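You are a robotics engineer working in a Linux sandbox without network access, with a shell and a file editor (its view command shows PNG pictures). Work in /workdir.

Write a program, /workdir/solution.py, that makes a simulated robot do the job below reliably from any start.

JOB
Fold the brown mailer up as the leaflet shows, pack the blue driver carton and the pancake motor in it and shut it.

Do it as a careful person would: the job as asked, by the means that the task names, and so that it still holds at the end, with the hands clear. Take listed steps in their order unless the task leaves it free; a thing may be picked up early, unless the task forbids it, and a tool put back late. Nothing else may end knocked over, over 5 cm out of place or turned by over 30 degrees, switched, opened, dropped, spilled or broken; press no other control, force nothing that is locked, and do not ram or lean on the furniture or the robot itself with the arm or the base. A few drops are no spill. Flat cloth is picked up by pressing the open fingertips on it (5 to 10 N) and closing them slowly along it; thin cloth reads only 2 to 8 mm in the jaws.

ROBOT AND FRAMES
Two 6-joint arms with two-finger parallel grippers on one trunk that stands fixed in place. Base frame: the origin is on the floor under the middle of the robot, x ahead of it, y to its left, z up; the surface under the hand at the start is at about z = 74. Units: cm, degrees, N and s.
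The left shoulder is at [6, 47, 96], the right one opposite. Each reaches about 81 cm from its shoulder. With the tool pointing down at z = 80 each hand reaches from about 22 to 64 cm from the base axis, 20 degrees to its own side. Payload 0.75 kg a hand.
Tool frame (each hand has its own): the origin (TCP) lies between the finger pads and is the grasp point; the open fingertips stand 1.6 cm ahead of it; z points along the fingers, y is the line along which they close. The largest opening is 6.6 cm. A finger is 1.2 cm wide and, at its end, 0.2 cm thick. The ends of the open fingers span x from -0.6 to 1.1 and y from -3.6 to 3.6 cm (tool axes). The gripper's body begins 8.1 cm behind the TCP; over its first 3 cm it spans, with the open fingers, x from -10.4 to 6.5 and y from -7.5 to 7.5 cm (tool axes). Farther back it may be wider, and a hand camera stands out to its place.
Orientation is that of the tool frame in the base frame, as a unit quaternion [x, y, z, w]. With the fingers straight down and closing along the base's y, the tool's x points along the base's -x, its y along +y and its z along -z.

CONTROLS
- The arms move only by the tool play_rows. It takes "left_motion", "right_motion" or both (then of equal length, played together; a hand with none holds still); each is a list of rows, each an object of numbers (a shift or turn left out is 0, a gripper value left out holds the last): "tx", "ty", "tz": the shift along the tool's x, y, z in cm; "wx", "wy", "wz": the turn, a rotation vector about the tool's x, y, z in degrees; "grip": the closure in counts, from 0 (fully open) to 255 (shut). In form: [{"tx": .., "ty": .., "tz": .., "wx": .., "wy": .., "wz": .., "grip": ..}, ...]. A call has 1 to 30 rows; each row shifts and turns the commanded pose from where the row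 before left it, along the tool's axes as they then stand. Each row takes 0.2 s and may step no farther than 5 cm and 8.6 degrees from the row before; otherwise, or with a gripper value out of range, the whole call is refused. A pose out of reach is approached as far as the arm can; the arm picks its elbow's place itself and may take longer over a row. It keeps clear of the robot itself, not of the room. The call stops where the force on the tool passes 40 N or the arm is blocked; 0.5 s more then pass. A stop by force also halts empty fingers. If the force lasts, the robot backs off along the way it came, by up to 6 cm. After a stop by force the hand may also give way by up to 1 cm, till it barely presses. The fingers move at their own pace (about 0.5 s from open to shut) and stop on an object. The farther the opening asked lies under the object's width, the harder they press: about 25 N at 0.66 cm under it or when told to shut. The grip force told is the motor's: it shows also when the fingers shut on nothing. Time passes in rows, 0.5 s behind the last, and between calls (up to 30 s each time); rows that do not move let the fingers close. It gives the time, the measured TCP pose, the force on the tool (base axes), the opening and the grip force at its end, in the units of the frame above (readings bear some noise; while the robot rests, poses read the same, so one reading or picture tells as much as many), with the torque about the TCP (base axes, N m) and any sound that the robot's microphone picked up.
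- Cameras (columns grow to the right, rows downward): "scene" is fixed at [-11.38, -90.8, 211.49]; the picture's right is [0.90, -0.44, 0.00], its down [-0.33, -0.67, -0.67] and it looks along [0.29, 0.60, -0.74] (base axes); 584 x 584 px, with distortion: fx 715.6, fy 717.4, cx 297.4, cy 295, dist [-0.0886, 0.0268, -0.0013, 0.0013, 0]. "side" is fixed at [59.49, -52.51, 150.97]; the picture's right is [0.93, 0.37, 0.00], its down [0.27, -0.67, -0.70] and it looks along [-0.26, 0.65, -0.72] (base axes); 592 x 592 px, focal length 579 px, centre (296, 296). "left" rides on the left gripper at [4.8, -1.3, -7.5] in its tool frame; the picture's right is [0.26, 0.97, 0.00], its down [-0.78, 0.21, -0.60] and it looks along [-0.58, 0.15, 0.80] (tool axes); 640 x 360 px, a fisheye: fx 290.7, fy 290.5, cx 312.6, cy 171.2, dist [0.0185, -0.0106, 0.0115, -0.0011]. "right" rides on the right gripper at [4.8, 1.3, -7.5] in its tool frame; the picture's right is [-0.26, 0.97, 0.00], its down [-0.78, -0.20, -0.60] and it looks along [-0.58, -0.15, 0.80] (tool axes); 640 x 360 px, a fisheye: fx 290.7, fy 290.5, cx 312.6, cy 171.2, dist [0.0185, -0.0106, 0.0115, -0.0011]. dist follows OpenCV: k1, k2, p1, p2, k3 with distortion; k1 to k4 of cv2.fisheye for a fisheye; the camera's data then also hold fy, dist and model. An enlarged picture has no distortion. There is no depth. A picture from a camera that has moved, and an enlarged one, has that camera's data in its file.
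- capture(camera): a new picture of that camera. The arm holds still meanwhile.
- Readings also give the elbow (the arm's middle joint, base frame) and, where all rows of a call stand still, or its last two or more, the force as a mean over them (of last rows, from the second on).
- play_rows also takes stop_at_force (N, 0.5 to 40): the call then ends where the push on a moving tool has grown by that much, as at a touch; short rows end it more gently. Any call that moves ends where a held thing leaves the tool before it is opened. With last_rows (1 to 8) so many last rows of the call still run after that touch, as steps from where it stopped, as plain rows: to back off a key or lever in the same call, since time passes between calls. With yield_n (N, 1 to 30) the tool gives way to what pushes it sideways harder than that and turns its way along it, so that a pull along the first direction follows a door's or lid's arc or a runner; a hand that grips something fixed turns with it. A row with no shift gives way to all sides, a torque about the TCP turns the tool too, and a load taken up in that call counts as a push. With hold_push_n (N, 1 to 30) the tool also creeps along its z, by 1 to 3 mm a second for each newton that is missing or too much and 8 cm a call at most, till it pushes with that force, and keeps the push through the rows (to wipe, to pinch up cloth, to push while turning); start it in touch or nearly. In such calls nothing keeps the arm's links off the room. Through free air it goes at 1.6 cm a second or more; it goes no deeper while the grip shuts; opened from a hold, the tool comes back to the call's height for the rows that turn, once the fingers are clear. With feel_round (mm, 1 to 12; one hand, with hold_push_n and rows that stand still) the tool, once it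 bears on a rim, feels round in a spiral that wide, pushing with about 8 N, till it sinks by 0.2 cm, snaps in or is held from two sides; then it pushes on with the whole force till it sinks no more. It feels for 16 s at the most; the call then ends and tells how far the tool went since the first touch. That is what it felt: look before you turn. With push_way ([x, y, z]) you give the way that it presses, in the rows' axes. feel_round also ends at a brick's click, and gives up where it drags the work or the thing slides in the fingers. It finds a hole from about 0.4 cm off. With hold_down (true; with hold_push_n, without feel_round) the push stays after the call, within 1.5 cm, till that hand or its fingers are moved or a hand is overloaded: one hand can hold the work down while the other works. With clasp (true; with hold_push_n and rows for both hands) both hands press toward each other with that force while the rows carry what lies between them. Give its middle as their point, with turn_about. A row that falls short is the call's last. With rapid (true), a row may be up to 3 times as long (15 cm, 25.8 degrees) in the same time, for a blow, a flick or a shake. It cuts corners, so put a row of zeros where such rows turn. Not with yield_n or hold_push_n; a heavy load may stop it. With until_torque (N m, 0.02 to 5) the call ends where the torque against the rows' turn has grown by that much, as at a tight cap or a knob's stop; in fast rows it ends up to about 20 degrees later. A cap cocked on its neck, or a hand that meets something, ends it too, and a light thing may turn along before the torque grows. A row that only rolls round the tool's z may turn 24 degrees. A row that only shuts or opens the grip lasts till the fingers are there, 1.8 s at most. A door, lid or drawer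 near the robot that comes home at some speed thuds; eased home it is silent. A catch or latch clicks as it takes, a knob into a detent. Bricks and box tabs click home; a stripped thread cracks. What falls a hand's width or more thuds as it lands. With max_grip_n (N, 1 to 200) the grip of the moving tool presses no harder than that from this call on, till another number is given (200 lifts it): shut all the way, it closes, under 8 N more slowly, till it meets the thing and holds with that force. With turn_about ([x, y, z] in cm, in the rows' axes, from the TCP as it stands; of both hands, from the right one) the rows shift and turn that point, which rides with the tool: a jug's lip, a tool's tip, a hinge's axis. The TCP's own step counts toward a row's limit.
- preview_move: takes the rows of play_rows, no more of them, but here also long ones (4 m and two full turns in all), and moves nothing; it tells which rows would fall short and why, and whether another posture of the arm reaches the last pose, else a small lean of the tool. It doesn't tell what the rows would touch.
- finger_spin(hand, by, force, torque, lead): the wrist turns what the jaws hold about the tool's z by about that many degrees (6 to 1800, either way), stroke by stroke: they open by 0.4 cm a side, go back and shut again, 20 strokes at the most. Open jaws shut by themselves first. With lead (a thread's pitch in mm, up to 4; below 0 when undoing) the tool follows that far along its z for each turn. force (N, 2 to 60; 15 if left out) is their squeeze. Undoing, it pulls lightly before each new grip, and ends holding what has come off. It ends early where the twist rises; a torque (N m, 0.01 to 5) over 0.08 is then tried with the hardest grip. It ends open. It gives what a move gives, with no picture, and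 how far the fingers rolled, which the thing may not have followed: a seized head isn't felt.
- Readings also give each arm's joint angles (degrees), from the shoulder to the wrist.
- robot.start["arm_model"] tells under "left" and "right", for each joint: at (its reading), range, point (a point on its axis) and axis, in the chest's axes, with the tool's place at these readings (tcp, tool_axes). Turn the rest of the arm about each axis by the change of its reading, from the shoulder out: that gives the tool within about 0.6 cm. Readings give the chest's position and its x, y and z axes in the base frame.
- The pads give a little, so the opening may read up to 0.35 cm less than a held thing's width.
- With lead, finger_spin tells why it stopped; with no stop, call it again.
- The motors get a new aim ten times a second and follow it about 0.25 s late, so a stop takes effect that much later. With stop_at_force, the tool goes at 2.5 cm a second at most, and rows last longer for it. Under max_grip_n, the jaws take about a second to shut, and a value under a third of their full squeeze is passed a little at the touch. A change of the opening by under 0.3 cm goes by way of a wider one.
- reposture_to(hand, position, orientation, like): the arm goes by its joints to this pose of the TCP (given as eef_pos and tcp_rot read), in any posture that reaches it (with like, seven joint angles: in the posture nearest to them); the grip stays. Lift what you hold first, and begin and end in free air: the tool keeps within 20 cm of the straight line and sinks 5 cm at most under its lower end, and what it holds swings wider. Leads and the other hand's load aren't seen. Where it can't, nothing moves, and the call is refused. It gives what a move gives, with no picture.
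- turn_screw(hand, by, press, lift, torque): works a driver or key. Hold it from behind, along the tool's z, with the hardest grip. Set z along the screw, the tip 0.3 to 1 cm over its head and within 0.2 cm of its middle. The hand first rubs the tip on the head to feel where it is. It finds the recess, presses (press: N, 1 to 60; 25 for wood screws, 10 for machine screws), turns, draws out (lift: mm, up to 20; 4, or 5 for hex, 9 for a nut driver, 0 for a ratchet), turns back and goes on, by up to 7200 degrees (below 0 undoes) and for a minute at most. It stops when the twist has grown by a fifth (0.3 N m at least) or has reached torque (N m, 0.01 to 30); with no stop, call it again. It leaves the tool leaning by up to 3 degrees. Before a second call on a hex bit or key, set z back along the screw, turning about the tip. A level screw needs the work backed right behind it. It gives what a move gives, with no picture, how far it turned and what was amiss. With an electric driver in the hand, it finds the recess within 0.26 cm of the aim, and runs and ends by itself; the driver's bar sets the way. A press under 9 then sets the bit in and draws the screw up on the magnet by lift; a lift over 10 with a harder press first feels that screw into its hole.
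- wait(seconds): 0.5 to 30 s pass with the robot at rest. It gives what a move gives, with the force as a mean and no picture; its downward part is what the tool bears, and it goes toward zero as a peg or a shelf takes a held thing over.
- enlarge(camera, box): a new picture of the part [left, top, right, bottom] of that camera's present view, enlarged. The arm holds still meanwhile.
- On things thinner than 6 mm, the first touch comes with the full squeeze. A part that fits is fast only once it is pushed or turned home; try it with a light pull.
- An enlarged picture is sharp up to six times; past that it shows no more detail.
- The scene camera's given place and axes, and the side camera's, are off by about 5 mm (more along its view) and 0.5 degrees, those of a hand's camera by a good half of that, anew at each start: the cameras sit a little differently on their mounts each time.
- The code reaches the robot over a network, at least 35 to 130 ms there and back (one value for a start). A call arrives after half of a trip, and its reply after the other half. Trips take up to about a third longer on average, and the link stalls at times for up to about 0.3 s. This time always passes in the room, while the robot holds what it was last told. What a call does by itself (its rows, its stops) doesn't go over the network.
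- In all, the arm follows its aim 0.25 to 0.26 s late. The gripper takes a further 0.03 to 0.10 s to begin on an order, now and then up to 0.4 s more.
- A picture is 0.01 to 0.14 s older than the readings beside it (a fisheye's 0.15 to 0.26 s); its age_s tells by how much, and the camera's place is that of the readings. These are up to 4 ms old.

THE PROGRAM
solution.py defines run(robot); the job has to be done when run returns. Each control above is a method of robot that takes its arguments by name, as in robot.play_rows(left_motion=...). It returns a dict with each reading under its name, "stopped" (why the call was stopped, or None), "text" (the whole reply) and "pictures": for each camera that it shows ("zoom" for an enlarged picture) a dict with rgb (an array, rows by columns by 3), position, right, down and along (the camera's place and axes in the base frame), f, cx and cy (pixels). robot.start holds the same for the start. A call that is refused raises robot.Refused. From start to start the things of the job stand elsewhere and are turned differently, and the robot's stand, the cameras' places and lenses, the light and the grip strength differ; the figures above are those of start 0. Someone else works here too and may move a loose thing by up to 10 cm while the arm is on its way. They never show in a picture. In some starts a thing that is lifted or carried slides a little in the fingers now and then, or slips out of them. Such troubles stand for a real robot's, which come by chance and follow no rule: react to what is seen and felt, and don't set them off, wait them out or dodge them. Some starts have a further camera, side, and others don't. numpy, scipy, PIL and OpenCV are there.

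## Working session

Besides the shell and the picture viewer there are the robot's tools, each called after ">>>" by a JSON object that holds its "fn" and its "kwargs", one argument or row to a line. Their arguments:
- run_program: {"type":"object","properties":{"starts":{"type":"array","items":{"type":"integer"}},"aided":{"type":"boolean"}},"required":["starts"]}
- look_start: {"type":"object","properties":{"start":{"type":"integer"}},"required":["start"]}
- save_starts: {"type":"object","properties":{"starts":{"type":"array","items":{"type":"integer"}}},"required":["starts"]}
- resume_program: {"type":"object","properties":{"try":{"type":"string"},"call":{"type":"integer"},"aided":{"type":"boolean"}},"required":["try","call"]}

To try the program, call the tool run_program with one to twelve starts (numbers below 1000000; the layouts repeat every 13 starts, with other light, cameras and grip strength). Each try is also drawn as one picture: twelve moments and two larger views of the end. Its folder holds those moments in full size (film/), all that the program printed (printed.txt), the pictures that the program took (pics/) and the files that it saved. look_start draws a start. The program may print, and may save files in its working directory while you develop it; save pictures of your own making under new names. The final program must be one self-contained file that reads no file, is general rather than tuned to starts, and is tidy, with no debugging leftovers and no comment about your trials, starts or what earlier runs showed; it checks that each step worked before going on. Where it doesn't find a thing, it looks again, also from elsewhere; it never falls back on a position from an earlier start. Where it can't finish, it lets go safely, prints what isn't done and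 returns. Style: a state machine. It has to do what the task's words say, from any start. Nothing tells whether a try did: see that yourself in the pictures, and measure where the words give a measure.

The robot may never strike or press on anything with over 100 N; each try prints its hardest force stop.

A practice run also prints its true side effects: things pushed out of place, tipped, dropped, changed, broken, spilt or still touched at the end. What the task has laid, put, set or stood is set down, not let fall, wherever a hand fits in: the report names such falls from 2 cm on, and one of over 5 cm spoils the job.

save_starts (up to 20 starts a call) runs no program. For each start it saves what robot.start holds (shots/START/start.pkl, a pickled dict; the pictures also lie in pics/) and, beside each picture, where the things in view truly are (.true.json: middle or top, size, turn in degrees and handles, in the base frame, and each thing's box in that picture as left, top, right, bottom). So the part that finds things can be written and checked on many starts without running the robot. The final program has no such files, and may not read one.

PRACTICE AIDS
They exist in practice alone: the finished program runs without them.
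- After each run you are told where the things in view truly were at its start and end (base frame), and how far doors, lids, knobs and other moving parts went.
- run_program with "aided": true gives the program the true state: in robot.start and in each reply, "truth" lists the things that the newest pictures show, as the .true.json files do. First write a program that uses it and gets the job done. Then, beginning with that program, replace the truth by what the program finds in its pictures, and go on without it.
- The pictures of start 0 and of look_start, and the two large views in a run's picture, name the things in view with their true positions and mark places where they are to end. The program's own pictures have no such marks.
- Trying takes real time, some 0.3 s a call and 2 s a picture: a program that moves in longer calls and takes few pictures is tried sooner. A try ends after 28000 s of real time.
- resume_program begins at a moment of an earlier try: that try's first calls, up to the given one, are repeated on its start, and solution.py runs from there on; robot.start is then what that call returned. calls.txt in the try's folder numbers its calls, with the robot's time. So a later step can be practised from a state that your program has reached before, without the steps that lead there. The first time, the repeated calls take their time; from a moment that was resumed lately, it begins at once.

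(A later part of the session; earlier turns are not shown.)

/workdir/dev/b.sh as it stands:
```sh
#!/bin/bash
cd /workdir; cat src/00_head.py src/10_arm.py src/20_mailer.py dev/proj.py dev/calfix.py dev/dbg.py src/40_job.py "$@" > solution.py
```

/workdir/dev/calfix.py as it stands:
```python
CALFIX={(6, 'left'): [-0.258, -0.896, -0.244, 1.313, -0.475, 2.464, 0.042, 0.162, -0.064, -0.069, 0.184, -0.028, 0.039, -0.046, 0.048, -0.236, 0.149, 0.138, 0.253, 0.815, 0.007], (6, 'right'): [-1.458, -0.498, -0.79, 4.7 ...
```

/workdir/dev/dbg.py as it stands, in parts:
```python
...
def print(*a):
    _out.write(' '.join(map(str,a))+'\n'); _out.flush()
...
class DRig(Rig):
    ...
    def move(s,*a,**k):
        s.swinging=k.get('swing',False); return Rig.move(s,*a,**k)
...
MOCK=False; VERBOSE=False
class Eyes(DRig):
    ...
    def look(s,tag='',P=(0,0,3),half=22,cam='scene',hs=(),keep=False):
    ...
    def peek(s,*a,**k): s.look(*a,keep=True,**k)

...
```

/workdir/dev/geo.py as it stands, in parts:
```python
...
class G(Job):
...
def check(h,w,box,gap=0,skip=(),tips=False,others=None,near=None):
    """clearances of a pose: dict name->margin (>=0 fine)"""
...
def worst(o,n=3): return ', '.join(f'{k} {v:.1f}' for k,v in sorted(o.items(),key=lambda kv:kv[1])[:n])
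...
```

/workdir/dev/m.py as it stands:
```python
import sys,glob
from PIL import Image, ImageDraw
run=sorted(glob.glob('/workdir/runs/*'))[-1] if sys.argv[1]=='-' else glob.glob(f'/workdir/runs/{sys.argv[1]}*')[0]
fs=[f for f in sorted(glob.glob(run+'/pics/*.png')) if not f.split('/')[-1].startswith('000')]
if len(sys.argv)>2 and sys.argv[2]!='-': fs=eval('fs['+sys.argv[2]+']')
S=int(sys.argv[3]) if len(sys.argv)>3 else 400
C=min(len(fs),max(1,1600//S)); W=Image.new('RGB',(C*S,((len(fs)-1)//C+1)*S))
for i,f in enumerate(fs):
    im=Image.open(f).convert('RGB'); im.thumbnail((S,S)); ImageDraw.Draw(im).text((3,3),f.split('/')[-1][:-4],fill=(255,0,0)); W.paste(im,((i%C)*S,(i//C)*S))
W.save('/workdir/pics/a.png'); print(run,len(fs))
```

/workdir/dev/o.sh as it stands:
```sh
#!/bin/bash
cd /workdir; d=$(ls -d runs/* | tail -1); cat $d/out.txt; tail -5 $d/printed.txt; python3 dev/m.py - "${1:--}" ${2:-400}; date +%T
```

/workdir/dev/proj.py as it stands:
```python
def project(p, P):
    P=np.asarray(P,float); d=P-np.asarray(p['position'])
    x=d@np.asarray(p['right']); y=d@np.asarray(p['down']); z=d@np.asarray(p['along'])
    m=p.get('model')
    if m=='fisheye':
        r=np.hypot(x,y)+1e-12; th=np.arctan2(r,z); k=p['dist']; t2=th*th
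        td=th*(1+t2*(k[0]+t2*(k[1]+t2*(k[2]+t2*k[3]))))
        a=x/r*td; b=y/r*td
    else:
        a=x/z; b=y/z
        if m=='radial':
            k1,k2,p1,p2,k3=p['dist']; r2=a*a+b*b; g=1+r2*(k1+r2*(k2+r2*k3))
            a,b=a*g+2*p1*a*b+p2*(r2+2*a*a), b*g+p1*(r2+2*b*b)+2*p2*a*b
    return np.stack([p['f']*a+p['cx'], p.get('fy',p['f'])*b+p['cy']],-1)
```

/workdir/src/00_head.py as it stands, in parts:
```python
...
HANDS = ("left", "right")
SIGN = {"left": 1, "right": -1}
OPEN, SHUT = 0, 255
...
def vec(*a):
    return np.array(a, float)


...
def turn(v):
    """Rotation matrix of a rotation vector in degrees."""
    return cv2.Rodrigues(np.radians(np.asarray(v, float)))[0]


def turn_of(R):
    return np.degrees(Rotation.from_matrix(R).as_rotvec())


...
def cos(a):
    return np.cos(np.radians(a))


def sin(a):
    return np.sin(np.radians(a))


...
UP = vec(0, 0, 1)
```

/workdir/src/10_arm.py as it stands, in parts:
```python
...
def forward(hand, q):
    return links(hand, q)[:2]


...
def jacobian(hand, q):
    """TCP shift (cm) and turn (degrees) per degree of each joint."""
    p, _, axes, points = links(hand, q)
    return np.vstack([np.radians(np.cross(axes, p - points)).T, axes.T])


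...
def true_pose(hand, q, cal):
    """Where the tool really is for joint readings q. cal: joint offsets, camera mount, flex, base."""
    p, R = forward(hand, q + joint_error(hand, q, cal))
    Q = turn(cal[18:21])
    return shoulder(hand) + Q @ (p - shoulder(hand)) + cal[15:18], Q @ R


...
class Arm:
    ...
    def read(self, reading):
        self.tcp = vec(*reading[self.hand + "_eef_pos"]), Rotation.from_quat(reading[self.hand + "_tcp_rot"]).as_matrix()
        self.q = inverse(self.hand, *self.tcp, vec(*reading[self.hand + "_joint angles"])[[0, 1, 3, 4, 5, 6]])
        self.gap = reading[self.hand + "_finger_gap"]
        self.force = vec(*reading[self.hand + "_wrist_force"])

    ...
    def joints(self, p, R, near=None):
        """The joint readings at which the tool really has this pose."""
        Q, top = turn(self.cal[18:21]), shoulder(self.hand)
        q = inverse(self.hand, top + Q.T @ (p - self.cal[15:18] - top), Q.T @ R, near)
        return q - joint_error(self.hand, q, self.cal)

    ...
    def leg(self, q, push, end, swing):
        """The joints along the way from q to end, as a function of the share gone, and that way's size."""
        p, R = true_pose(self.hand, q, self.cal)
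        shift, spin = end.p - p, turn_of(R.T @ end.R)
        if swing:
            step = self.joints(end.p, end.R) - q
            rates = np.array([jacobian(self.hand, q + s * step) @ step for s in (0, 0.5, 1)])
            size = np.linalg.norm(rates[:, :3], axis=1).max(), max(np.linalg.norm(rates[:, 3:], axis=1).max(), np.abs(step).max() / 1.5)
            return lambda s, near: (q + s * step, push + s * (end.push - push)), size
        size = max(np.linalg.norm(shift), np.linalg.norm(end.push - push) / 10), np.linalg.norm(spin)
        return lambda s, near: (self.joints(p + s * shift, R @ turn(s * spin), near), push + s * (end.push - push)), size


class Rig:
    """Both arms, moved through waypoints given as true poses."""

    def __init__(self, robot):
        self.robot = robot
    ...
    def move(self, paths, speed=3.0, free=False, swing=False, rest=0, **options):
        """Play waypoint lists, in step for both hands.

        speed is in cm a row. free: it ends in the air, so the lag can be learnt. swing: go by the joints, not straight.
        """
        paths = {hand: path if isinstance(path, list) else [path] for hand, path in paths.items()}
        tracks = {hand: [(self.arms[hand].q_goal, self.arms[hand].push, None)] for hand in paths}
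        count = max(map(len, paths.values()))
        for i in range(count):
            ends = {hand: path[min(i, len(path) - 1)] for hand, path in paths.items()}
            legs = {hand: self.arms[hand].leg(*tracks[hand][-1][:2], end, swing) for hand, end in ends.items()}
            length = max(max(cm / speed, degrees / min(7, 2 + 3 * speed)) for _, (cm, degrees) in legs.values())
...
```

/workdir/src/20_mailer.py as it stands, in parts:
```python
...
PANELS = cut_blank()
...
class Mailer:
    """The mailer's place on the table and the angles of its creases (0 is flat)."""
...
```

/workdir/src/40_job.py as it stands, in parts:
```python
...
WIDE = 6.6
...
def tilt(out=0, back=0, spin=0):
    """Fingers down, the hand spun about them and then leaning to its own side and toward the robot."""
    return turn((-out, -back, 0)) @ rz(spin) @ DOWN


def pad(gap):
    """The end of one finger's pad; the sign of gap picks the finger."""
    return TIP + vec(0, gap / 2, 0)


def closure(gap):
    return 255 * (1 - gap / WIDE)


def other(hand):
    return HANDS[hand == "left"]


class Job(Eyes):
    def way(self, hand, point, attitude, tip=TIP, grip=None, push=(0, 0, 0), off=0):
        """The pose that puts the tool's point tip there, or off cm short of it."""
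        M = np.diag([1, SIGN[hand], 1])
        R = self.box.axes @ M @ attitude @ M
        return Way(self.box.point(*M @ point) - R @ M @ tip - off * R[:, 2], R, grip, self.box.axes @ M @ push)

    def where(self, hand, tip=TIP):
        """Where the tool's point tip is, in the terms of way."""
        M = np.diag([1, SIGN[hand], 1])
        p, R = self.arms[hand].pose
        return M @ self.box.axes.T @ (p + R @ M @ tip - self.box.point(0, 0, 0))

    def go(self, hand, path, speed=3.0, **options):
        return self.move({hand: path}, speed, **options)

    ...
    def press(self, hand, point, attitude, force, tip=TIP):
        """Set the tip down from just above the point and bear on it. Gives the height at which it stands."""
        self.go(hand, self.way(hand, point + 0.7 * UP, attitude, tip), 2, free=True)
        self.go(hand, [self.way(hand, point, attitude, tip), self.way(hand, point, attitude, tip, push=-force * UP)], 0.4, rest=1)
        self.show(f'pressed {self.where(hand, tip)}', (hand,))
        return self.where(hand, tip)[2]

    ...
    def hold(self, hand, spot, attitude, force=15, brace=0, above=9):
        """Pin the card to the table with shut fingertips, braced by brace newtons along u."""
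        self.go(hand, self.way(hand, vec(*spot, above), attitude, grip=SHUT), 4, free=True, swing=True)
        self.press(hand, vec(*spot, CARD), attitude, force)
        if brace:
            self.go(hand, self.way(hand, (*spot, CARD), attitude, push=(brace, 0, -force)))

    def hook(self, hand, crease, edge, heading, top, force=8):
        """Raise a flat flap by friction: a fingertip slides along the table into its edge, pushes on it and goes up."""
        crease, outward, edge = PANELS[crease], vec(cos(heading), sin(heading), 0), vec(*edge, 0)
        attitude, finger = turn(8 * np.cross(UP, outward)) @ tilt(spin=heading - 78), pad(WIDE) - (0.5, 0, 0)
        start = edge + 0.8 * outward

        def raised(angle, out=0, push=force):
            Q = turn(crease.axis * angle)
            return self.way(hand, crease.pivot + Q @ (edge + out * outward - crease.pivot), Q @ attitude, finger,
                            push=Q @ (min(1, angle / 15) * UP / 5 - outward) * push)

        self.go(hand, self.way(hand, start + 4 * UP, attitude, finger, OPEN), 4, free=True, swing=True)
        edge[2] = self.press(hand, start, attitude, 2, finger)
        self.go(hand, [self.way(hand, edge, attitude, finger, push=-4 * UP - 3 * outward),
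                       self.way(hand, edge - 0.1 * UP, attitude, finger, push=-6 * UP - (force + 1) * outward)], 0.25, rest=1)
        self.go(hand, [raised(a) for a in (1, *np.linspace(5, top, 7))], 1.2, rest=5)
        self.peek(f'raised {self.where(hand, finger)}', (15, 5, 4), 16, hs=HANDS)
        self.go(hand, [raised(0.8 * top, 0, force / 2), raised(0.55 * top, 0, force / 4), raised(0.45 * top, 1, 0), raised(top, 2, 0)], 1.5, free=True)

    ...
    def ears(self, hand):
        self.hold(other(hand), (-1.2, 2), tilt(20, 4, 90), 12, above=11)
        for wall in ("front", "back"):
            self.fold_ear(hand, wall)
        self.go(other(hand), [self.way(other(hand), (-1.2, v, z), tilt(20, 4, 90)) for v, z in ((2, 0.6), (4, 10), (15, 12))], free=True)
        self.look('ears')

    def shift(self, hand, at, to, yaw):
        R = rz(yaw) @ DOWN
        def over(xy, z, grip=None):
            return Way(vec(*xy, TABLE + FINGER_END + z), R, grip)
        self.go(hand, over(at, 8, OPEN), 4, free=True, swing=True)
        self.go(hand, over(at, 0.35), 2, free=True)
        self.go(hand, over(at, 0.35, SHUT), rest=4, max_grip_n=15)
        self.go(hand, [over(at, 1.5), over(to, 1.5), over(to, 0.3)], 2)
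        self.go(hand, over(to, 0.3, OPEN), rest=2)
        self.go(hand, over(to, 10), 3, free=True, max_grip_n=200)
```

>>> {"fn": "resume_program", "kwargs": {
  "try": "048_start7",
  "call": 91,
  "aided": true
}}

```text
start 7: the program ran to its end; ended at 249 s after 45 calls; force stops 0; side effects: spares box is still touched; picture: runs/050_start7/film.png
truly, at the start (base frame, cm): brown mailer middle [30.1, 9.2, 74.1], turned -80.0 degrees; blue driver carton middle [46.9, 43.0, 74.9], turned -20.0 degrees; brown mailer inside top [30.5, 9.3, 74.3], turned -80.0 degrees; pancake motor middle [35.3, -25.2, 74.9], turned -84.0 degrees; brown mailer left lid wing middle [45.8, 23.3, 74.1], turned to 0.0 degrees (shut 90.0, open 0.0); brown mailer right outer wall middle [32.4, -3.6, 74.1], turned to -0.0 degrees (shut 90.0, open 0.0); brown mailer right front ear middle [23.5, -4.3, 74.1], turned to -0.0 degrees (shut 90.0, open 0.0); brown mailer right wall top middle [33.0, -7.0, 74.1], turned to 0.0 degrees (shut 90.0, open 0.0); brown mailer left back ear middle [36.7, 22.7, 74.1], turned to 0.0 degrees (shut 90.0, open 0.0); brown mailer right inner wall middle [33.7, -10.4, 74.1], turned to 0.0 degrees (shut 90.0, open 0.0); brown mailer front wall middle [21.2, 7.6, 74.1], turned to 0.0 degrees (shut 90.0, open 0.0); brown mailer right back ear middle [41.0, -1.1, 74.1], turned to 0.0 degrees (shut 90.0, open 0.0); brown mailer left inner wall middle [26.5, 28.8, 74.1], turned to 0.0 degrees (shut 90.0, open 0.0); brown mailer left wall top middle [27.2, 25.4, 74.1], turned to 0.0 degrees (shut 90.0, open 0.0); brown mailer back wall middle [39.0, 10.8, 74.1], turned to -0.0 degrees (shut 90.0, open 0.0); brown mailer left outer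 wall middle [27.8, 22.0, 74.1], turned to -0.0 degrees (shut 90.0, open 0.0)
truly, at the end (base frame, cm): brown mailer middle [35.1, 0.8, 74.1], turned -89.0 degrees; blue driver carton middle [46.9, 43.0, 74.9], turned -20.0 degrees; brown mailer inside top [35.5, 0.8, 74.3], turned -89.0 degrees; pancake motor middle [35.0, -42.9, 74.9], turned -84.0 degrees; brown mailer left back ear middle [41.6, 13.0, 77.0], turned to -1.0 degrees (shut 90.0, open 0.0); brown mailer front wall middle [28.1, 0.6, 77.1], turned to 69.6 degrees (shut 90.0, open 0.0); brown mailer left outer wall middle [34.7, 13.7, 74.2], turned to 0.0 degrees (shut 90.0, open 0.0); brown mailer left wall top middle [34.7, 17.2, 74.2], turned to -0.1 degrees (shut 90.0, open 0.0); brown mailer left front ear middle [30.3, 10.2, 77.9], turned to 88.0 degrees (shut 90.0, open 0.0); brown mailer left lid wing middle [43.9, 12.0, 85.8], turned to 1.1 degrees (shut 90.0, open 0.0); brown mailer back wall middle [41.9, 0.9, 77.2], turned to 72.8 degrees (shut 90.0, open 0.0); brown mailer left inner wall middle [34.6, 20.7, 74.2], turned to 0.1 degrees (shut 90.0, open 0.0); brown mailer right outer wall middle [35.4, -12.2, 74.2], turned to 0.0 degrees (shut 90.0, open 0.0); brown mailer right front ear middle [28.4, -11.5, 77.0], turned to -0.9 degrees (shut 90.0, open 0.0); brown mailer right back ear middle [42.2, -11.2, 77.0], turned to -1.0 degrees (shut 90.0, open 0.0); brown mailer right wall top middle [35.5, -15.7, 74.2], turned to -0.1 degrees (shut 90.0, open 0.0)
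truly, parts that move: brown mailer left lid wing turns from 90 (shut) to 0 (open) degrees: 0 at the start, 0 to 1.1 on the way, 1.1 at the end; brown mailer right outer wall turns from 90 (shut) to 0 (open) degrees: -0 at the start, -0 to -0 on the way, 0 at the end; brown mailer right front ear turns from 90 (shut) to 0 (open) degrees: -0 at the start, -1 to -0 on the way, -0.9 at the end; brown mailer right wall top turns from 90 (shut) to 0 (open) degrees: 0 at the start, -0.2 to 0.8 on the way, -0.1 at the end; brown mailer left back ear turns from 90 (shut) to 0 (open) degrees: 0 at the start, -1 to 0 on the way, -1 at the end; brown mailer right inner wall turns from 90 (shut) to 0 (open) degrees: 0 at the start, 0 to 0.3 on the way, 0.1 at the end; brown mailer front wall turns from 90 (shut) to 0 (open) degrees: 0 at the start, 0 to 89.1 on the way, 69.6 at the end; brown mailer right back ear turns from 90 (shut) to 0 (open) degrees: 0 at the start, -1 to 0 on the way, -1 at the end
```

```bash
cd /workdir && dev/o.sh
```

```text
[1 160s] start | box [35.3, 8.2, 74.2] 24.0 t0 B=77.6 F=79.1 lid=4.5
[2 160s] a | box [35.3, 8.2, 74.2] 24.0 t0 B=77.6 F=79.1 lid=4.5
[4 180s] waited | box [35.3, 8.2, 74.2] 24.0 t0 B=77.6 F=79.1 lid=4.5
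[11 194s] shifted | box [35.3, 8.2, 74.2] 24.0 t0 B=77.6 F=79.1 lid=4.5
[13 199s] over | box [35.3, 8.2, 74.2] 24.0 t0 
[20 218s] dragged | box [34.9, 0.5, 74.1] 1.0 t0 
[21 218s] dragged | box [34.9, 0.5, 74.1] 1.0 t0 
[23 221s] turned | box [34.9, 0.5, 74.1] 1.0 t0 
[26 228s] pressed [-1.36  1.93  0.46] | r e=[-0.15  0.06  0.16] F=[-6 -8 21] 
[27 228s] held | box [35.0, 0.7, 74.1] 1.0 t0 B=72.9 F=78.5
[29 232s] near | box [35.0, 0.7, 74.1] 1.0 t0 B=72.9 F=78.5 lid=3.5
[31 234s] behind | box [35.0, 0.7, 74.1] 1.0 t0 B=72.9 F=78.5 lid=3.5
[33 236s] (5, 20, 40) | l e=[ 0.08  0.06 -0.  ] F=[-5  3  4] | r e=[-0.13  0.08  0.16] F=[-5 -7 20] | box [35.0, 0.7, 74.1] 1.0 t0 B=72.9 F=89.1 Lfe=34.9
[35 238s] (60, 80, 95) | l e=[-0.17 -0.05 -0.09] F=[-5  5  3] | r e=[-0.13  0.09  0.16] F=[-4 -6 21] | box [35.0, 0.7, 74.1] 1.0 t0 B=72.9 F=87.9 Lfe=98.4
[37 240s] (110, 125) | l e=[-0.26 -0.03 -0.09] F=[-4  4  4] | r e=[-0.13  0.09  0.16] F=[-5 -6 22] | box [35.1, 0.7, 74.1] 1.0 t0 B=72.8 F=82.0 Lfe=130.1
[39 241s] (140,) | l e=[-0.23 -0.06 -0.12] F=[-3  3  4] | r e=[-0.13  0.09  0.16] F=[-5 -6 21] | box [35.1, 0.7, 74.1] 1.0 t0 B=72.8 F=77.3 Lfe=141.4
[41 242s] (152,) | l e=[-0.28  0.03 -0.11] F=[2 0 4] | r e=[-0.12  0.09  0.16] F=[-5 -7 21] | box [35.1, 0.7, 74.1] 1.0 t0 B=72.8 F=70.7 Lfe=151.1 lid=3.5
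[43 247s] dwelt | l e=[-0.33  0.08 -0.22] F=[1 0 4] | r e=[-0.12  0.1   0.16] F=[-4 -6 21] | box [35.1, 0.7, 74.1] 1.0 t0 B=72.8 F=70.1 Lfe=151.5 lid=3.5
[45 249s] left | box [35.1, 0.8, 74.1] 1.0 t0 B=72.8 F=69.6 Lfe=88.0
/workdir/runs/050_start7 19
21:47:15
```

```bash
cd /workdir && python3 - <<'EOF'
s=open('src/10_arm.py').read()
a=s.index("        if swing:\n            step = self.joints"); b=s.index("        size = max(np.linalg.norm(shift)")
s=s[:a]+'''        if swing:
            step = self.joints(end.p, end.R) - q

            def along(s, near=None):
                now = q + s * step
                for _ in range(4):
                    now[:3] += np.linalg.solve(jacobian(self.hand, now)[:3, :3], p + s * shift - true_pose(self.hand, now, self.cal)[0])
                return now, push + s * (end.push - push)

            turns = [forward(self.hand, along(s)[0])[1] for s in np.linspace(0, 1, 6)]
            rate = 5 * max(np.linalg.norm(turn_of(a.T @ b)) for a, b in zip(turns, turns[1:]))
            return along, (np.linalg.norm(shift), max(rate, np.abs(step).max() / 1.5))
'''+s[b:]
s=s.replace("swing: go by the joints, not straight.","swing: the wrist turns by its joints.")
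open('src/10_arm.py','w').write(s)
EOF
dev/b.sh dev/r.py; python3 dev/mock.py | grep -v '^\['
cat > /tmp/a.py <<'EOF'
exec(open('/workdir/dev/geo.py').read())
E=dict(left_front_ear=88,left_back_ear=88,right_front_ear=88,right_back_ear=88)
for place in ((35,0,0),(37,0,0),(35,5,0)):
  print(place)
  sweep=[]
  for out,back,gap,z in ((72,0,6.6,4.5),(60,0,6.6,4.5),(45,3,6.6,4.5),(35,6,6.3,4.5),(25,10,6,4.5),(12,12,5.5,4),(0,12,4,3),(0,12,1,2.5)):
    r=[]
    for wall in (70,88):
        g=G(place,front=wall,back=wall,lid=3,left_outer=90,left_top=90,left_inner=90,**E)
        w=g.way('left',(-2.5,10,z),tilt(out,back),pad(gap)); o,q,X=check('left',w,g.box,gap,skip=('left outer','left top','left inner','left front ear','left back ear'),tips=('floor',)); r.append(worst(o,2))
    sweep.append(X); print(out,q.round(),r)
  if place!=(35,0,0): continue
  S=np.vstack(sweep)[::3]; res=[]
  gs=[G(place,front=w,back=w,lid=3,**E) for w in (70,89)]
  for u in (-2.5,-1,0):
   for v in (1,3,5):
    for out in (10,20,30):
     for back in (-8,0,10,20):
      for spin in (-150,-120,-90,-60,-30,0,30,60,90,120):
        m=9
        for g in gs[::-1]:
            o,q,X=check('right',g.way('right',(u,v,.3),tilt(out,back,spin)),g.box,0,skip=('floor',),tips=('floor',),others=S); o['q5']*=2;o['lim']*=2; m=min(m,min(o.values()))
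            if m<.3: break
        if m>=.3: res.append((m,u,v,out,back,spin,q.round(),worst(o,3)))
  for r in sorted(res,key=lambda r:-r[0])[:14]: print(r)
EOF
time python3 /tmp/a.py
```

```text
11 drag:527 [ 41  15 141  21  14  45] [41 47 76 14 55  9] l q5 14.2
12 drag:528 [ 41  16 141  23  13  43] [41 47 76 14 54  8] l q5 12.8
13 drag:533 [ 38  24 125  21  24  28] [ 39  34 104  17  37  17] l q5 13.1; r fingers-back 0.0; r fingers-lid 0.0; r fingers-right back ear 0.0; r fingers-right wing 0.0; r rail-lid 0.0; r rail-right wing 0.0; r eye-right wing 0.3; r wrist-lid 0.0; r wrist-right wing 0.0; r d405-right wing 0.0
26  [  38   41  113  100   56 -135] l fingers-left front ear 0.5
time 90 calls 28
(35, 0, 0)
72 [ 33.  36. 125. 116.  63. -72.] ['table 2.7, lim 2.9', 'front 2.7, table 2.7']
60 [ 37.  30. 124. 109.  47. -61.] ['left wing 2.8, q5 2.9', 'left wing 1.9, front 2.7']
45 [ 43.  25. 120.  92.  29. -40.] ['q5 1.1, left wing 2.7', 'left wing 0.2, q5 1.1']
35 [ 48.  24. 117.  66.  20. -11.] ['q5 0.2, left wing 3.2', 'left wing 0.1, q5 0.2']
25 [ 53.  24. 112.  22.  19.  34.] ['q5 0.1, front 3.8', 'q5 0.1, left wing 0.4']
12 [ 58.  28. 104.  -7.  31.  63.] ['q5 1.3, front 3.2', 'lid -0.4, left wing -0.3']
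0 [ 60.  34.  95. -15.  45.  70.] ['front 2.3, q5 2.7', 'lid -0.4, left wing -0.4']
0 [ 59.  33.  99. -15.  43.  70.] ['front 2.0, q5 2.5', 'lid -0.4, left wing -0.4']
(37, 0, 0)
72 [ 31.  37. 122. 113.  62. -69.] ['table 2.7, lim 2.8', 'front 2.7, table 2.7']
60 [ 35.  31. 120. 105.  48. -58.] ['left wing 2.8, q5 3.0', 'left wing 1.9, front 2.7']
45 [ 41.  27. 117.  87.  30. -36.] ['q5 1.2, left wing 2.7', 'left wing 0.2, q5 1.2']
35 [ 46.  26. 113.  62.  22.  -9.] ['q5 0.4, left wing 3.2', 'left wing 0.1, q5 0.4']
25 [ 51.  26. 109.  23.  20.  31.] ['q5 0.2, front 3.8', 'q5 0.2, left wing 0.4']
12 [ 55.  30. 101.  -6.  32.  60.] ['q5 1.4, front 3.2', 'lid -0.4, left wing -0.3']
0 [ 58.  36.  92. -14.  46.  67.] ['front 2.3, q5 2.8', 'lid -0.4, left wing -0.4']
0 [ 57.  35.  96. -15.  44.  67.] ['front 2.0, q5 2.6', 'lid -0.4, left wing -0.4']
(35, 5, 0)
72 [ 25.  35. 131. 110.  66. -75.] ['table 2.7, lim 3.0', 'front 2.7, table 2.7']
60 [ 29.  28. 130. 104.  51. -64.] ['left wing 2.8, q5 3.3', 'left wing 1.9, front 2.7']
45 [ 36.  21. 127.  93.  33. -47.] ['q5 1.5, left wing 2.7', 'left wing 0.2, q5 1.5']
35 [ 42.  20. 125.  74.  22. -25.] ['q5 0.4, left wing 3.2', 'left wing 0.1, q5 0.4']
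25 [ 48.  19. 122.  34.  16.  17.] ['q5 -0.2, front 3.8', 'q5 -0.2, left wing 0.4']
12 [ 53.  23. 114.  -6.  26.  58.] ['q5 0.8, front 3.2', 'lid -0.4, left wing -0.3']
0 [ 57.  28. 107. -16.  39.  69.] ['q5 2.1, front 2.3', 'lid -0.4, left wing -0.4']
0 [ 55.  28. 110. -17.  37.  68.] ['q5 1.9, front 2.0', 'lid -0.4, left wing -0.4']
real	1m1.516s
user	1m1.620s
sys	0m0.076s
```

```bash
cd /workdir && python3 - <<'EOF'
s=open('src/40_job.py').read()
s=s.replace('''    def shift(self, hand''','''    def side_wall(self, hand):
        """Raise the side flap, roll its inner wall over with one finger while the other backs the outer wall, and pinch."""
        u, hinge = -1.5, 9.83
        P = (0, 9 * SIGN[hand], 4)

        def rise(angle, gap=0, r=11.5):
            attitude = tilt(np.interp(angle, (8, 45), (55, 72)))
            return self.way(hand, (u, hinge + r * cos(angle), r * sin(angle)), attitude, pad(-gap), closure(gap))

        def roll(out, back, gap, z):
            return self.way(hand, (u, hinge + 0.15, z), tilt(out, back), pad(gap), closure(gap))

        self.hook(hand, "left outer", (-1, 23.0), 90, 30)
        self.peek('hooked', P, 14, hs=HANDS)
        self.go(hand, rise(8, r=16), 4, free=True, swing=True)
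        self.go(hand, rise(8), 2, free=True)
        self.go(hand, [rise(20), rise(32), rise(45), rise(60, 2), rise(75, 4.5), rise(88, WIDE, 11)], 1.2)
        self.peek('up', P, 9, hs=HANDS)
        for step in ((72, 0, WIDE, 4.5), (60, 0, WIDE, 4.5), (45, 3, WIDE, 4.5), (35, 6, 6.3, 4.5), (25, 12, 6, 4.5)):
            self.go(hand, roll(*step), 0.7)
            self.peek(f'{step}', P, 9, hs=HANDS)
        self.leave(other(hand))
        for step in ((12, 18, 5.5, 4), (0, 20, 4.5, 3), (0, 20, 3, 2.5), (0, 20, 1.8, 2.5), (0, 20, 0.6, 2.5)):
            self.go(hand, roll(*step), 0.7, rest=2)
            self.peek(f'{step} {self.arms[hand].gap}', P, 9, hs=HANDS)

    def leave(self, hand):
        self.go(hand, [self.way(hand, (-1.2, v, z), tilt(20, 4, 90)) for v, z in ((2, 0.6), (4, 10), (24, 12))], free=True)

    def shift(self, hand''')
s=s.replace("""        self.go(other(hand), [self.way(other(hand), (-1.2, v, z), tilt(20, 4, 90)) for v, z in ((2, 0.6), (4, 10), (15, 12))], free=True)
""","")
s=s.replace("self.peek(f'raised {self.where(hand, finger)}', (15, 5, 4), 16, hs=HANDS)","self.peek(f'raised {self.where(hand, finger)}', crease.pivot * (1, SIGN[hand], 1), 14, hs=HANDS)")
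open('src/40_job.py','w').write(s)
EOF
cat > dev/r.py <<'EOF'

def run(robot):
    j=Job(robot); j.look('start',(0,4,3),10)
    if MOCK:
        j.box=Mailer(35,0,0,{'front':70,'back':72,'lid':4,'left front ear':88,'left back ear':88})
        j.move({'left':j.way('left',(3,15,4),tilt(63,0,-72),grip=SHUT),'right':j.way('right',(-1.2,15,12),tilt(20,4,90))},swing=True)
    j.moving={'left outer','left top','left inner'}
    j.go('left',j.way('left',(-1,24,10),tilt(8,0,12)),4,free=True,swing=True)
    j.hold('right',(-1.2, 2), tilt(20, 4, 90), 15, above=11)
    j.side_wall('left')
EOF
dev/b.sh dev/r.py; python3 dev/mock.py | grep -v '^\['
```

```text
10 side_wall:671/hook:559 [ 52  36  90 -14  72  71] l d405-left wing 0.3
13 side_wall:674 [ 16  35 132  96  52 -74] l rail-table 0.5
19 side_wall:678 [ 53  25 112  19  17  36] l -jointstep -17.3
21 side_wall:682 [ 59  28 106 -20  28  75] l -jointstep -13.9
22 side_wall:682 [ 62  34  97 -27  42  82] l fingers-left front ear 0.6
23 side_wall:682 [ 62  34  99 -28  40  82] l fingers-left front ear 0.2
24 side_wall:682 [ 62  33 101 -28  40  82] l fingers-left front ear 0.6
25 side_wall:682 [ 61  33 102 -28  39  83] l fingers-left front ear 0.5
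time 56 calls 25
```

>>> {"fn": "resume_program", "kwargs": {
  "try": "049_start7",
  "call": 124,
  "aided": true
}}

```text
start 7: the program ran to its end; ended at 290 s after 38 calls; force stops 0; side effects: spares box left front ear is still touched; picture: runs/051_start7/film.png
truly, at the start (base frame, cm): brown mailer middle [30.1, 9.2, 74.1], turned -80.0 degrees; blue driver carton middle [46.9, 43.0, 74.9], turned -20.0 degrees; brown mailer inside top [30.5, 9.3, 74.3], turned -80.0 degrees; pancake motor middle [35.3, -25.2, 74.9], turned -84.0 degrees; brown mailer left lid wing middle [45.8, 23.3, 74.1], turned to 0.0 degrees (shut 90.0, open 0.0); brown mailer right outer wall middle [32.4, -3.6, 74.1], turned to -0.0 degrees (shut 90.0, open 0.0); brown mailer right front ear middle [23.5, -4.3, 74.1], turned to -0.0 degrees (shut 90.0, open 0.0); brown mailer right wall top middle [33.0, -7.0, 74.1], turned to 0.0 degrees (shut 90.0, open 0.0); brown mailer left back ear middle [36.7, 22.7, 74.1], turned to 0.0 degrees (shut 90.0, open 0.0); brown mailer right inner wall middle [33.7, -10.4, 74.1], turned to 0.0 degrees (shut 90.0, open 0.0); brown mailer front wall middle [21.2, 7.6, 74.1], turned to 0.0 degrees (shut 90.0, open 0.0); brown mailer right back ear middle [41.0, -1.1, 74.1], turned to 0.0 degrees (shut 90.0, open 0.0); brown mailer left inner wall middle [26.5, 28.8, 74.1], turned to 0.0 degrees (shut 90.0, open 0.0); brown mailer left wall top middle [27.2, 25.4, 74.1], turned to 0.0 degrees (shut 90.0, open 0.0); brown mailer back wall middle [39.0, 10.8, 74.1], turned to -0.0 degrees (shut 90.0, open 0.0); brown mailer left outer wall middle [27.8, 22.0, 74.1], turned to -0.0 degrees (shut 90.0, open 0.0)
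truly, at the end (base frame, cm): brown mailer middle [35.5, 0.8, 74.1], turned -89.0 degrees; blue driver carton middle [46.9, 43.0, 74.9], turned -20.0 degrees; brown mailer inside top [35.9, 0.8, 74.3], turned -89.0 degrees; pancake motor middle [35.1, -42.9, 74.9], turned -84.0 degrees; brown mailer left front ear middle [30.8, 10.4, 77.9], turned to 87.9 degrees (shut 90.0, open 0.0); brown mailer left outer wall middle [35.3, 13.8, 74.2], turned to 0.4 degrees (shut 90.0, open 0.0); brown mailer left back ear middle [39.8, 10.6, 77.9], turned to 86.4 degrees (shut 90.0, open 0.0); brown mailer left wall top middle [35.2, 17.3, 74.2], turned to 0.8 degrees (shut 90.0, open 0.0); brown mailer left inner wall middle [35.2, 20.8, 74.3], turned to 0.8 degrees (shut 90.0, open 0.0); brown mailer front wall middle [28.5, 0.7, 77.1], turned to 68.7 degrees (shut 90.0, open 0.0); brown mailer back wall middle [42.4, 0.9, 77.1], turned to 71.0 degrees (shut 90.0, open 0.0); brown mailer left lid wing middle [44.8, 12.0, 85.7], turned to 1.0 degrees (shut 90.0, open 0.0); brown mailer right inner wall middle [35.8, -19.1, 74.2], turned to 0.0 degrees (shut 90.0, open 0.0); brown mailer right wall top middle [35.7, -15.6, 74.2], turned to -0.1 degrees (shut 90.0, open 0.0); brown mailer lid middle [45.0, 1.0, 85.6], turned to 3.4 degrees (shut 90.0, open 0.0); brown mailer right front ear middle [28.6, -11.4, 76.9], turned to -0.9 degrees (shut 90.0, open 0.0)
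truly, parts that move: brown mailer left lid wing turns from 90 (shut) to 0 (open) degrees: 0 at the start, 0 to 1.1 on the way, 1 at the end; brown mailer right outer wall turns from 90 (shut) to 0 (open) degrees: -0 at the start, -0 to 0.6 on the way, 0.6 at the end; brown mailer right front ear turns from 90 (shut) to 0 (open) degrees: -0 at the start, -1 to -0 on the way, -0.9 at the end; brown mailer right wall top turns from 90 (shut) to 0 (open) degrees: 0 at the start, -0.2 to 0.8 on the way, -0.1 at the end; brown mailer left back ear turns from 90 (shut) to 0 (open) degrees: 0 at the start, -1.5 to 149.6 on the way, 86.4 at the end; brown mailer right inner wall turns from 90 (shut) to 0 (open) degrees: 0 at the start, 0 to 0.3 on the way, 0 at the end; brown mailer front wall turns from 90 (shut) to 0 (open) degrees: 0 at the start, 0 to 79.1 on the way, 68.7 at the end; brown mailer right back ear turns from 90 (shut) to 0 (open) degrees: 0 at the start, -1 to 0 on the way, -1 at the end
```

```bash
cd /workdir && dev/o.sh
```

```text
[1 238s] start | box [35.4, 0.9, 74.1] 0.0 t0 Lbe=86.5 Lfe=89.6
[5 249s] pressed [-1.19  1.86  0.48] | r e=[0.   0.14 0.18] F=[-5 -8 22] 
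[8 254s] pressed [-1.18 23.75  0.06] | l e=[-0.16 -0.05  0.07] F=[-4  2 11] 
[11 259s] raised [-1.78 19.92  6.56] | l e=[-0.84 -1.29 -0.02] F=[-4  7  3] | r e=[0.02 0.16 0.18] F=[-5 -7 24] | box [35.5, 1.0, 74.1] 1.0 t0 B=71.0 F=68.6 Lbe=86.5 Lfe=89.6
[13 262s] hooked | l e=[-0.05  0.1  -0.01] F=[-5  6  1] | r e=[0.02 0.17 0.18] F=[-4 -6 24] | box [35.5, 1.0, 74.1] 1.0 t0 B=71.0 F=68.6 Lbe=86.5 Lfe=89.6
[17 272s] up | l e=[-0.03  0.04 -0.09] F=[-3  3  3] | r e=[0.03 0.19 0.18] F=[-4 -6 24] | box [35.5, 1.0, 74.1] 1.0 t0 B=71.0 F=68.6 Lbe=86.4 Lfe=89.6
[19 273s] (72, 0, 6.6, 4.5) | l e=[-0.03  0.09 -0.15] F=[-3  3  4] | r e=[0.04 0.19 0.18] F=[-2 -5 23] | box [35.5, 1.0, 74.1] 1.0 t0 B=71.0 F=68.6 Lbe=86.4 Lfe=89.6
[21 274s] (60, 0, 6.6, 4.5) | l e=[-0.04 -0.05  0.06] F=[-1  1 -6] | r e=[0.05 0.2  0.15] F=[-4 -5 23] | box [35.5, 1.0, 74.1] 1.0 t0 B=71.0 F=68.6 Lbe=86.4 Lfe=89.6
[23 276s] (45, 3, 6.6, 4.5) | l e=[-0.04 -0.06  0.05] F=[ 1  0 -6] | r e=[0.05 0.2  0.15] F=[-3 -5 23] | box [35.5, 1.0, 74.1] 1.0 t0 B=71.0 F=68.6 Lbe=86.4 Lfe=89.6
[25 277s] (35, 6, 6.3, 4.5) | l e=[0.03 0.01 0.05] F=[ 1  0 -5] | r e=[0.05 0.2  0.15] F=[-4 -5 23] | box [35.5, 1.0, 74.1] 1.0 t0 B=71.0 F=68.6 Lbe=86.4 Lfe=89.6
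[27 279s] (25, 12, 6, 4.5) | l e=[ 0.08 -0.08 -0.05] F=[-4  5  2] | r e=[0.05 0.2  0.15] F=[-4 -4 22] | box [35.5, 1.0, 74.1] 1.0 t0 B=71.0 F=68.6 Lbe=86.4 Lfe=89.6
[30 284s] (12, 18, 5.5, 4) 5.52 | l e=[ 0.   -0.01 -0.13] F=[-4  7  2] | r e=[-0.19  0.09  0.06] F=[ 7  4 -4] | box [35.5, 1.0, 74.1] 1.0 t0 B=71.0 F=68.6 Lbe=86.4 Lfe=89.7 lid=3.4
[32 286s] (0, 20, 4.5, 3) 4.5 | l e=[ 0.06  0.03 -0.09] F=[-2  4  2] | r e=[-0.21  0.08  0.07] F=[ 5  4 -3] | box [35.5, 0.9, 74.1] 1.0 t0 B=71.0 F=68.6 Lbe=86.4 Lfe=89.8 lid=3.4
[34 288s] (0, 20, 3, 2.5) 2.98 | l e=[-0.01 -0.04  0.05] F=[ 3 -8 -4] | r e=[-0.22  0.05  0.06] F=[ 5  3 -4] | box [35.5, 0.9, 74.1] 1.0 t0 B=71.0 F=68.6 Lbe=86.4 Lfe=89.8 lid=3.4
[36 289s] (0, 20, 1.8, 2.5) 1.79 | l e=[ 0.02 -0.02  0.02] F=[ 5 -8 -5] | r e=[-0.23  0.04  0.07] F=[ 5  3 -4] | box [35.5, 0.9, 74.1] 1.0 t0 B=71.0 F=68.7 Lbe=86.4 Lfe=89.8 lid=3.4
[38 290s] (0, 20, 0.6, 2.5) 0.61 | l e=[-0.02 -0.07  0.07] F=[ 4 -8 -4] | r e=[-0.24  0.03  0.07] F=[ 5  3 -2] | box [35.5, 0.8, 74.1] 1.0 t0 B=71.0 F=68.7 Lbe=86.4 Lfe=88.0 lid=3.4
/workdir/runs/051_start7 15
21:54:50
```

View /workdir/pics/a.png

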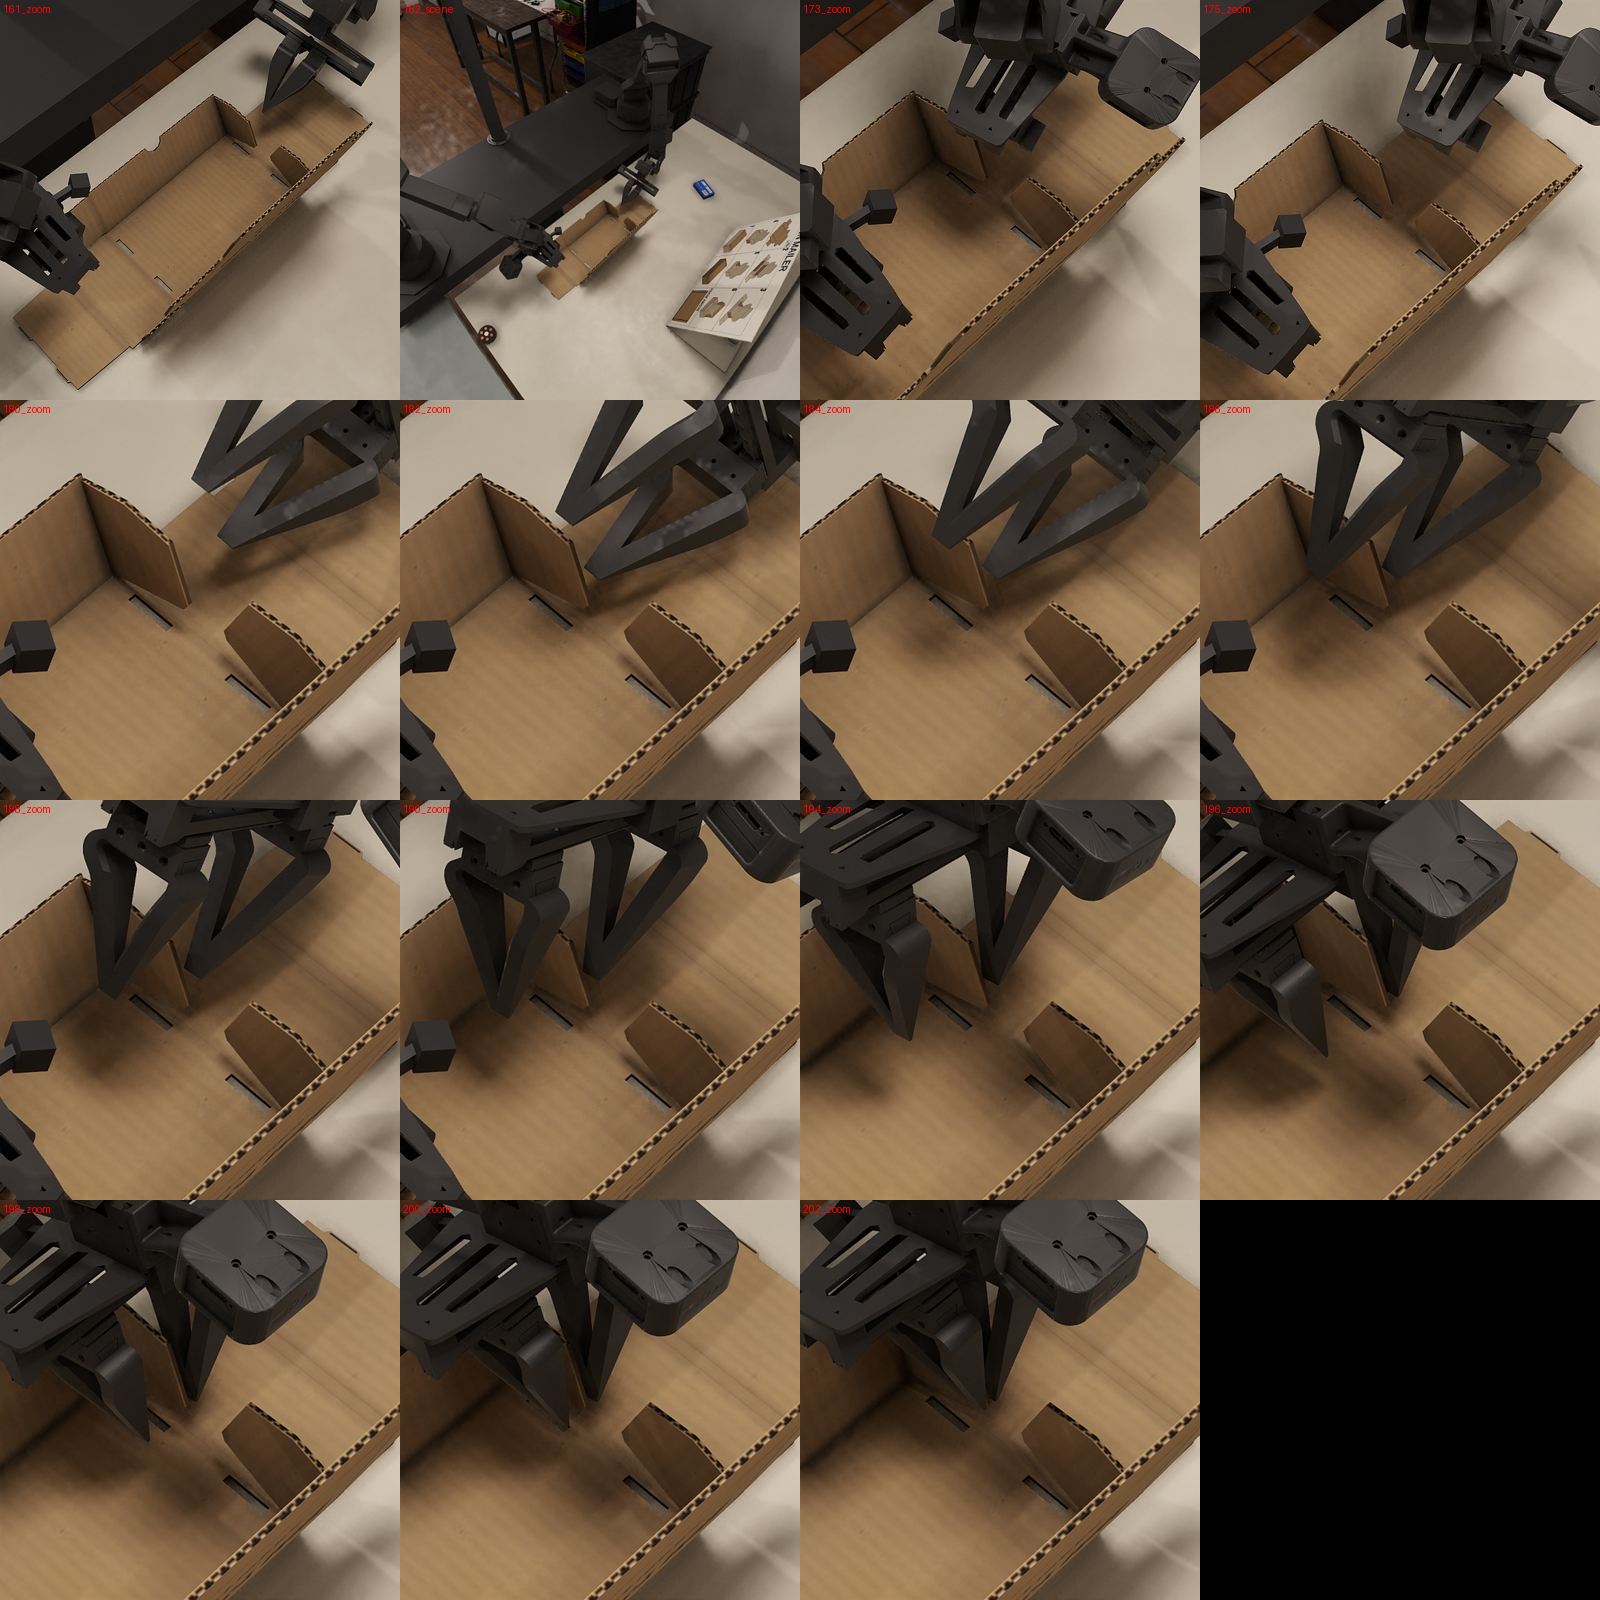

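```bash
cd /workdir && cat > dev/r.py <<'EOF'

def run(robot):
    j=Job(robot); j.look('start',(0,4,3),10)
    if MOCK:
        j.box=Mailer(35,0,0,{'front':70,'back':72,'lid':4,'left front ear':88,'left back ear':88})
        j.move({'left':j.way('left',(3,15,4),tilt(63,0,-72),grip=SHUT),'right':j.way('right',(-1.2,15,12),tilt(20,4,90))},swing=True)
    j.moving={'left outer','left top','left inner'}
    j.go('left',j.way('left',(-1,24,10),tilt(8,0,12)),4,free=True,swing=True)
    j.hold('right',(-1.2, 2), tilt(20, 4, 90), 15, above=11)
    self=j; hand='left'; heading=90; force=8
    crease, outward, edge = PANELS['left outer'], vec(cos(heading), sin(heading), 0), vec(-1,23, 0)
    attitude, finger = turn(8 * np.cross(UP, outward)) @ tilt(spin=heading - 78), pad(WIDE) - (0.5, 0, 0)
    start = edge + 0.8 * outward
    def raised(angle, out=0, push=force):
        Q = turn(crease.axis * angle)
        return self.way(hand, crease.pivot + Q @ (edge + out * outward - crease.pivot), Q @ attitude, finger,
                        push=Q @ (min(1, angle / 15) * UP / 5 - outward) * push)
    L=lambda t: j.peek(f'{t} {j.where(hand,finger)}',(0,22,0),4,hs=['left'],cam='left')
    self.go(hand, self.way(hand, start + 4 * UP, attitude, finger, OPEN), 4, free=True, swing=True)
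    edge[2] = self.press(hand, start, attitude, 2, finger); L('down')
    self.go(hand, [self.way(hand, edge, attitude, finger, push=-4 * UP - 3 * outward)], 0.25, rest=1); L('3')
    self.go(hand, [self.way(hand, edge - 0.1 * UP, attitude, finger, push=-6 * UP - (force + 1) * outward)], 0.25, rest=1); L('9')
    for a in (0,1,2,3,5,8):
        self.go(hand, [raised(a)], 1.2); L(a)
EOF
dev/b.sh dev/r.py
```

```text
(no output)
```

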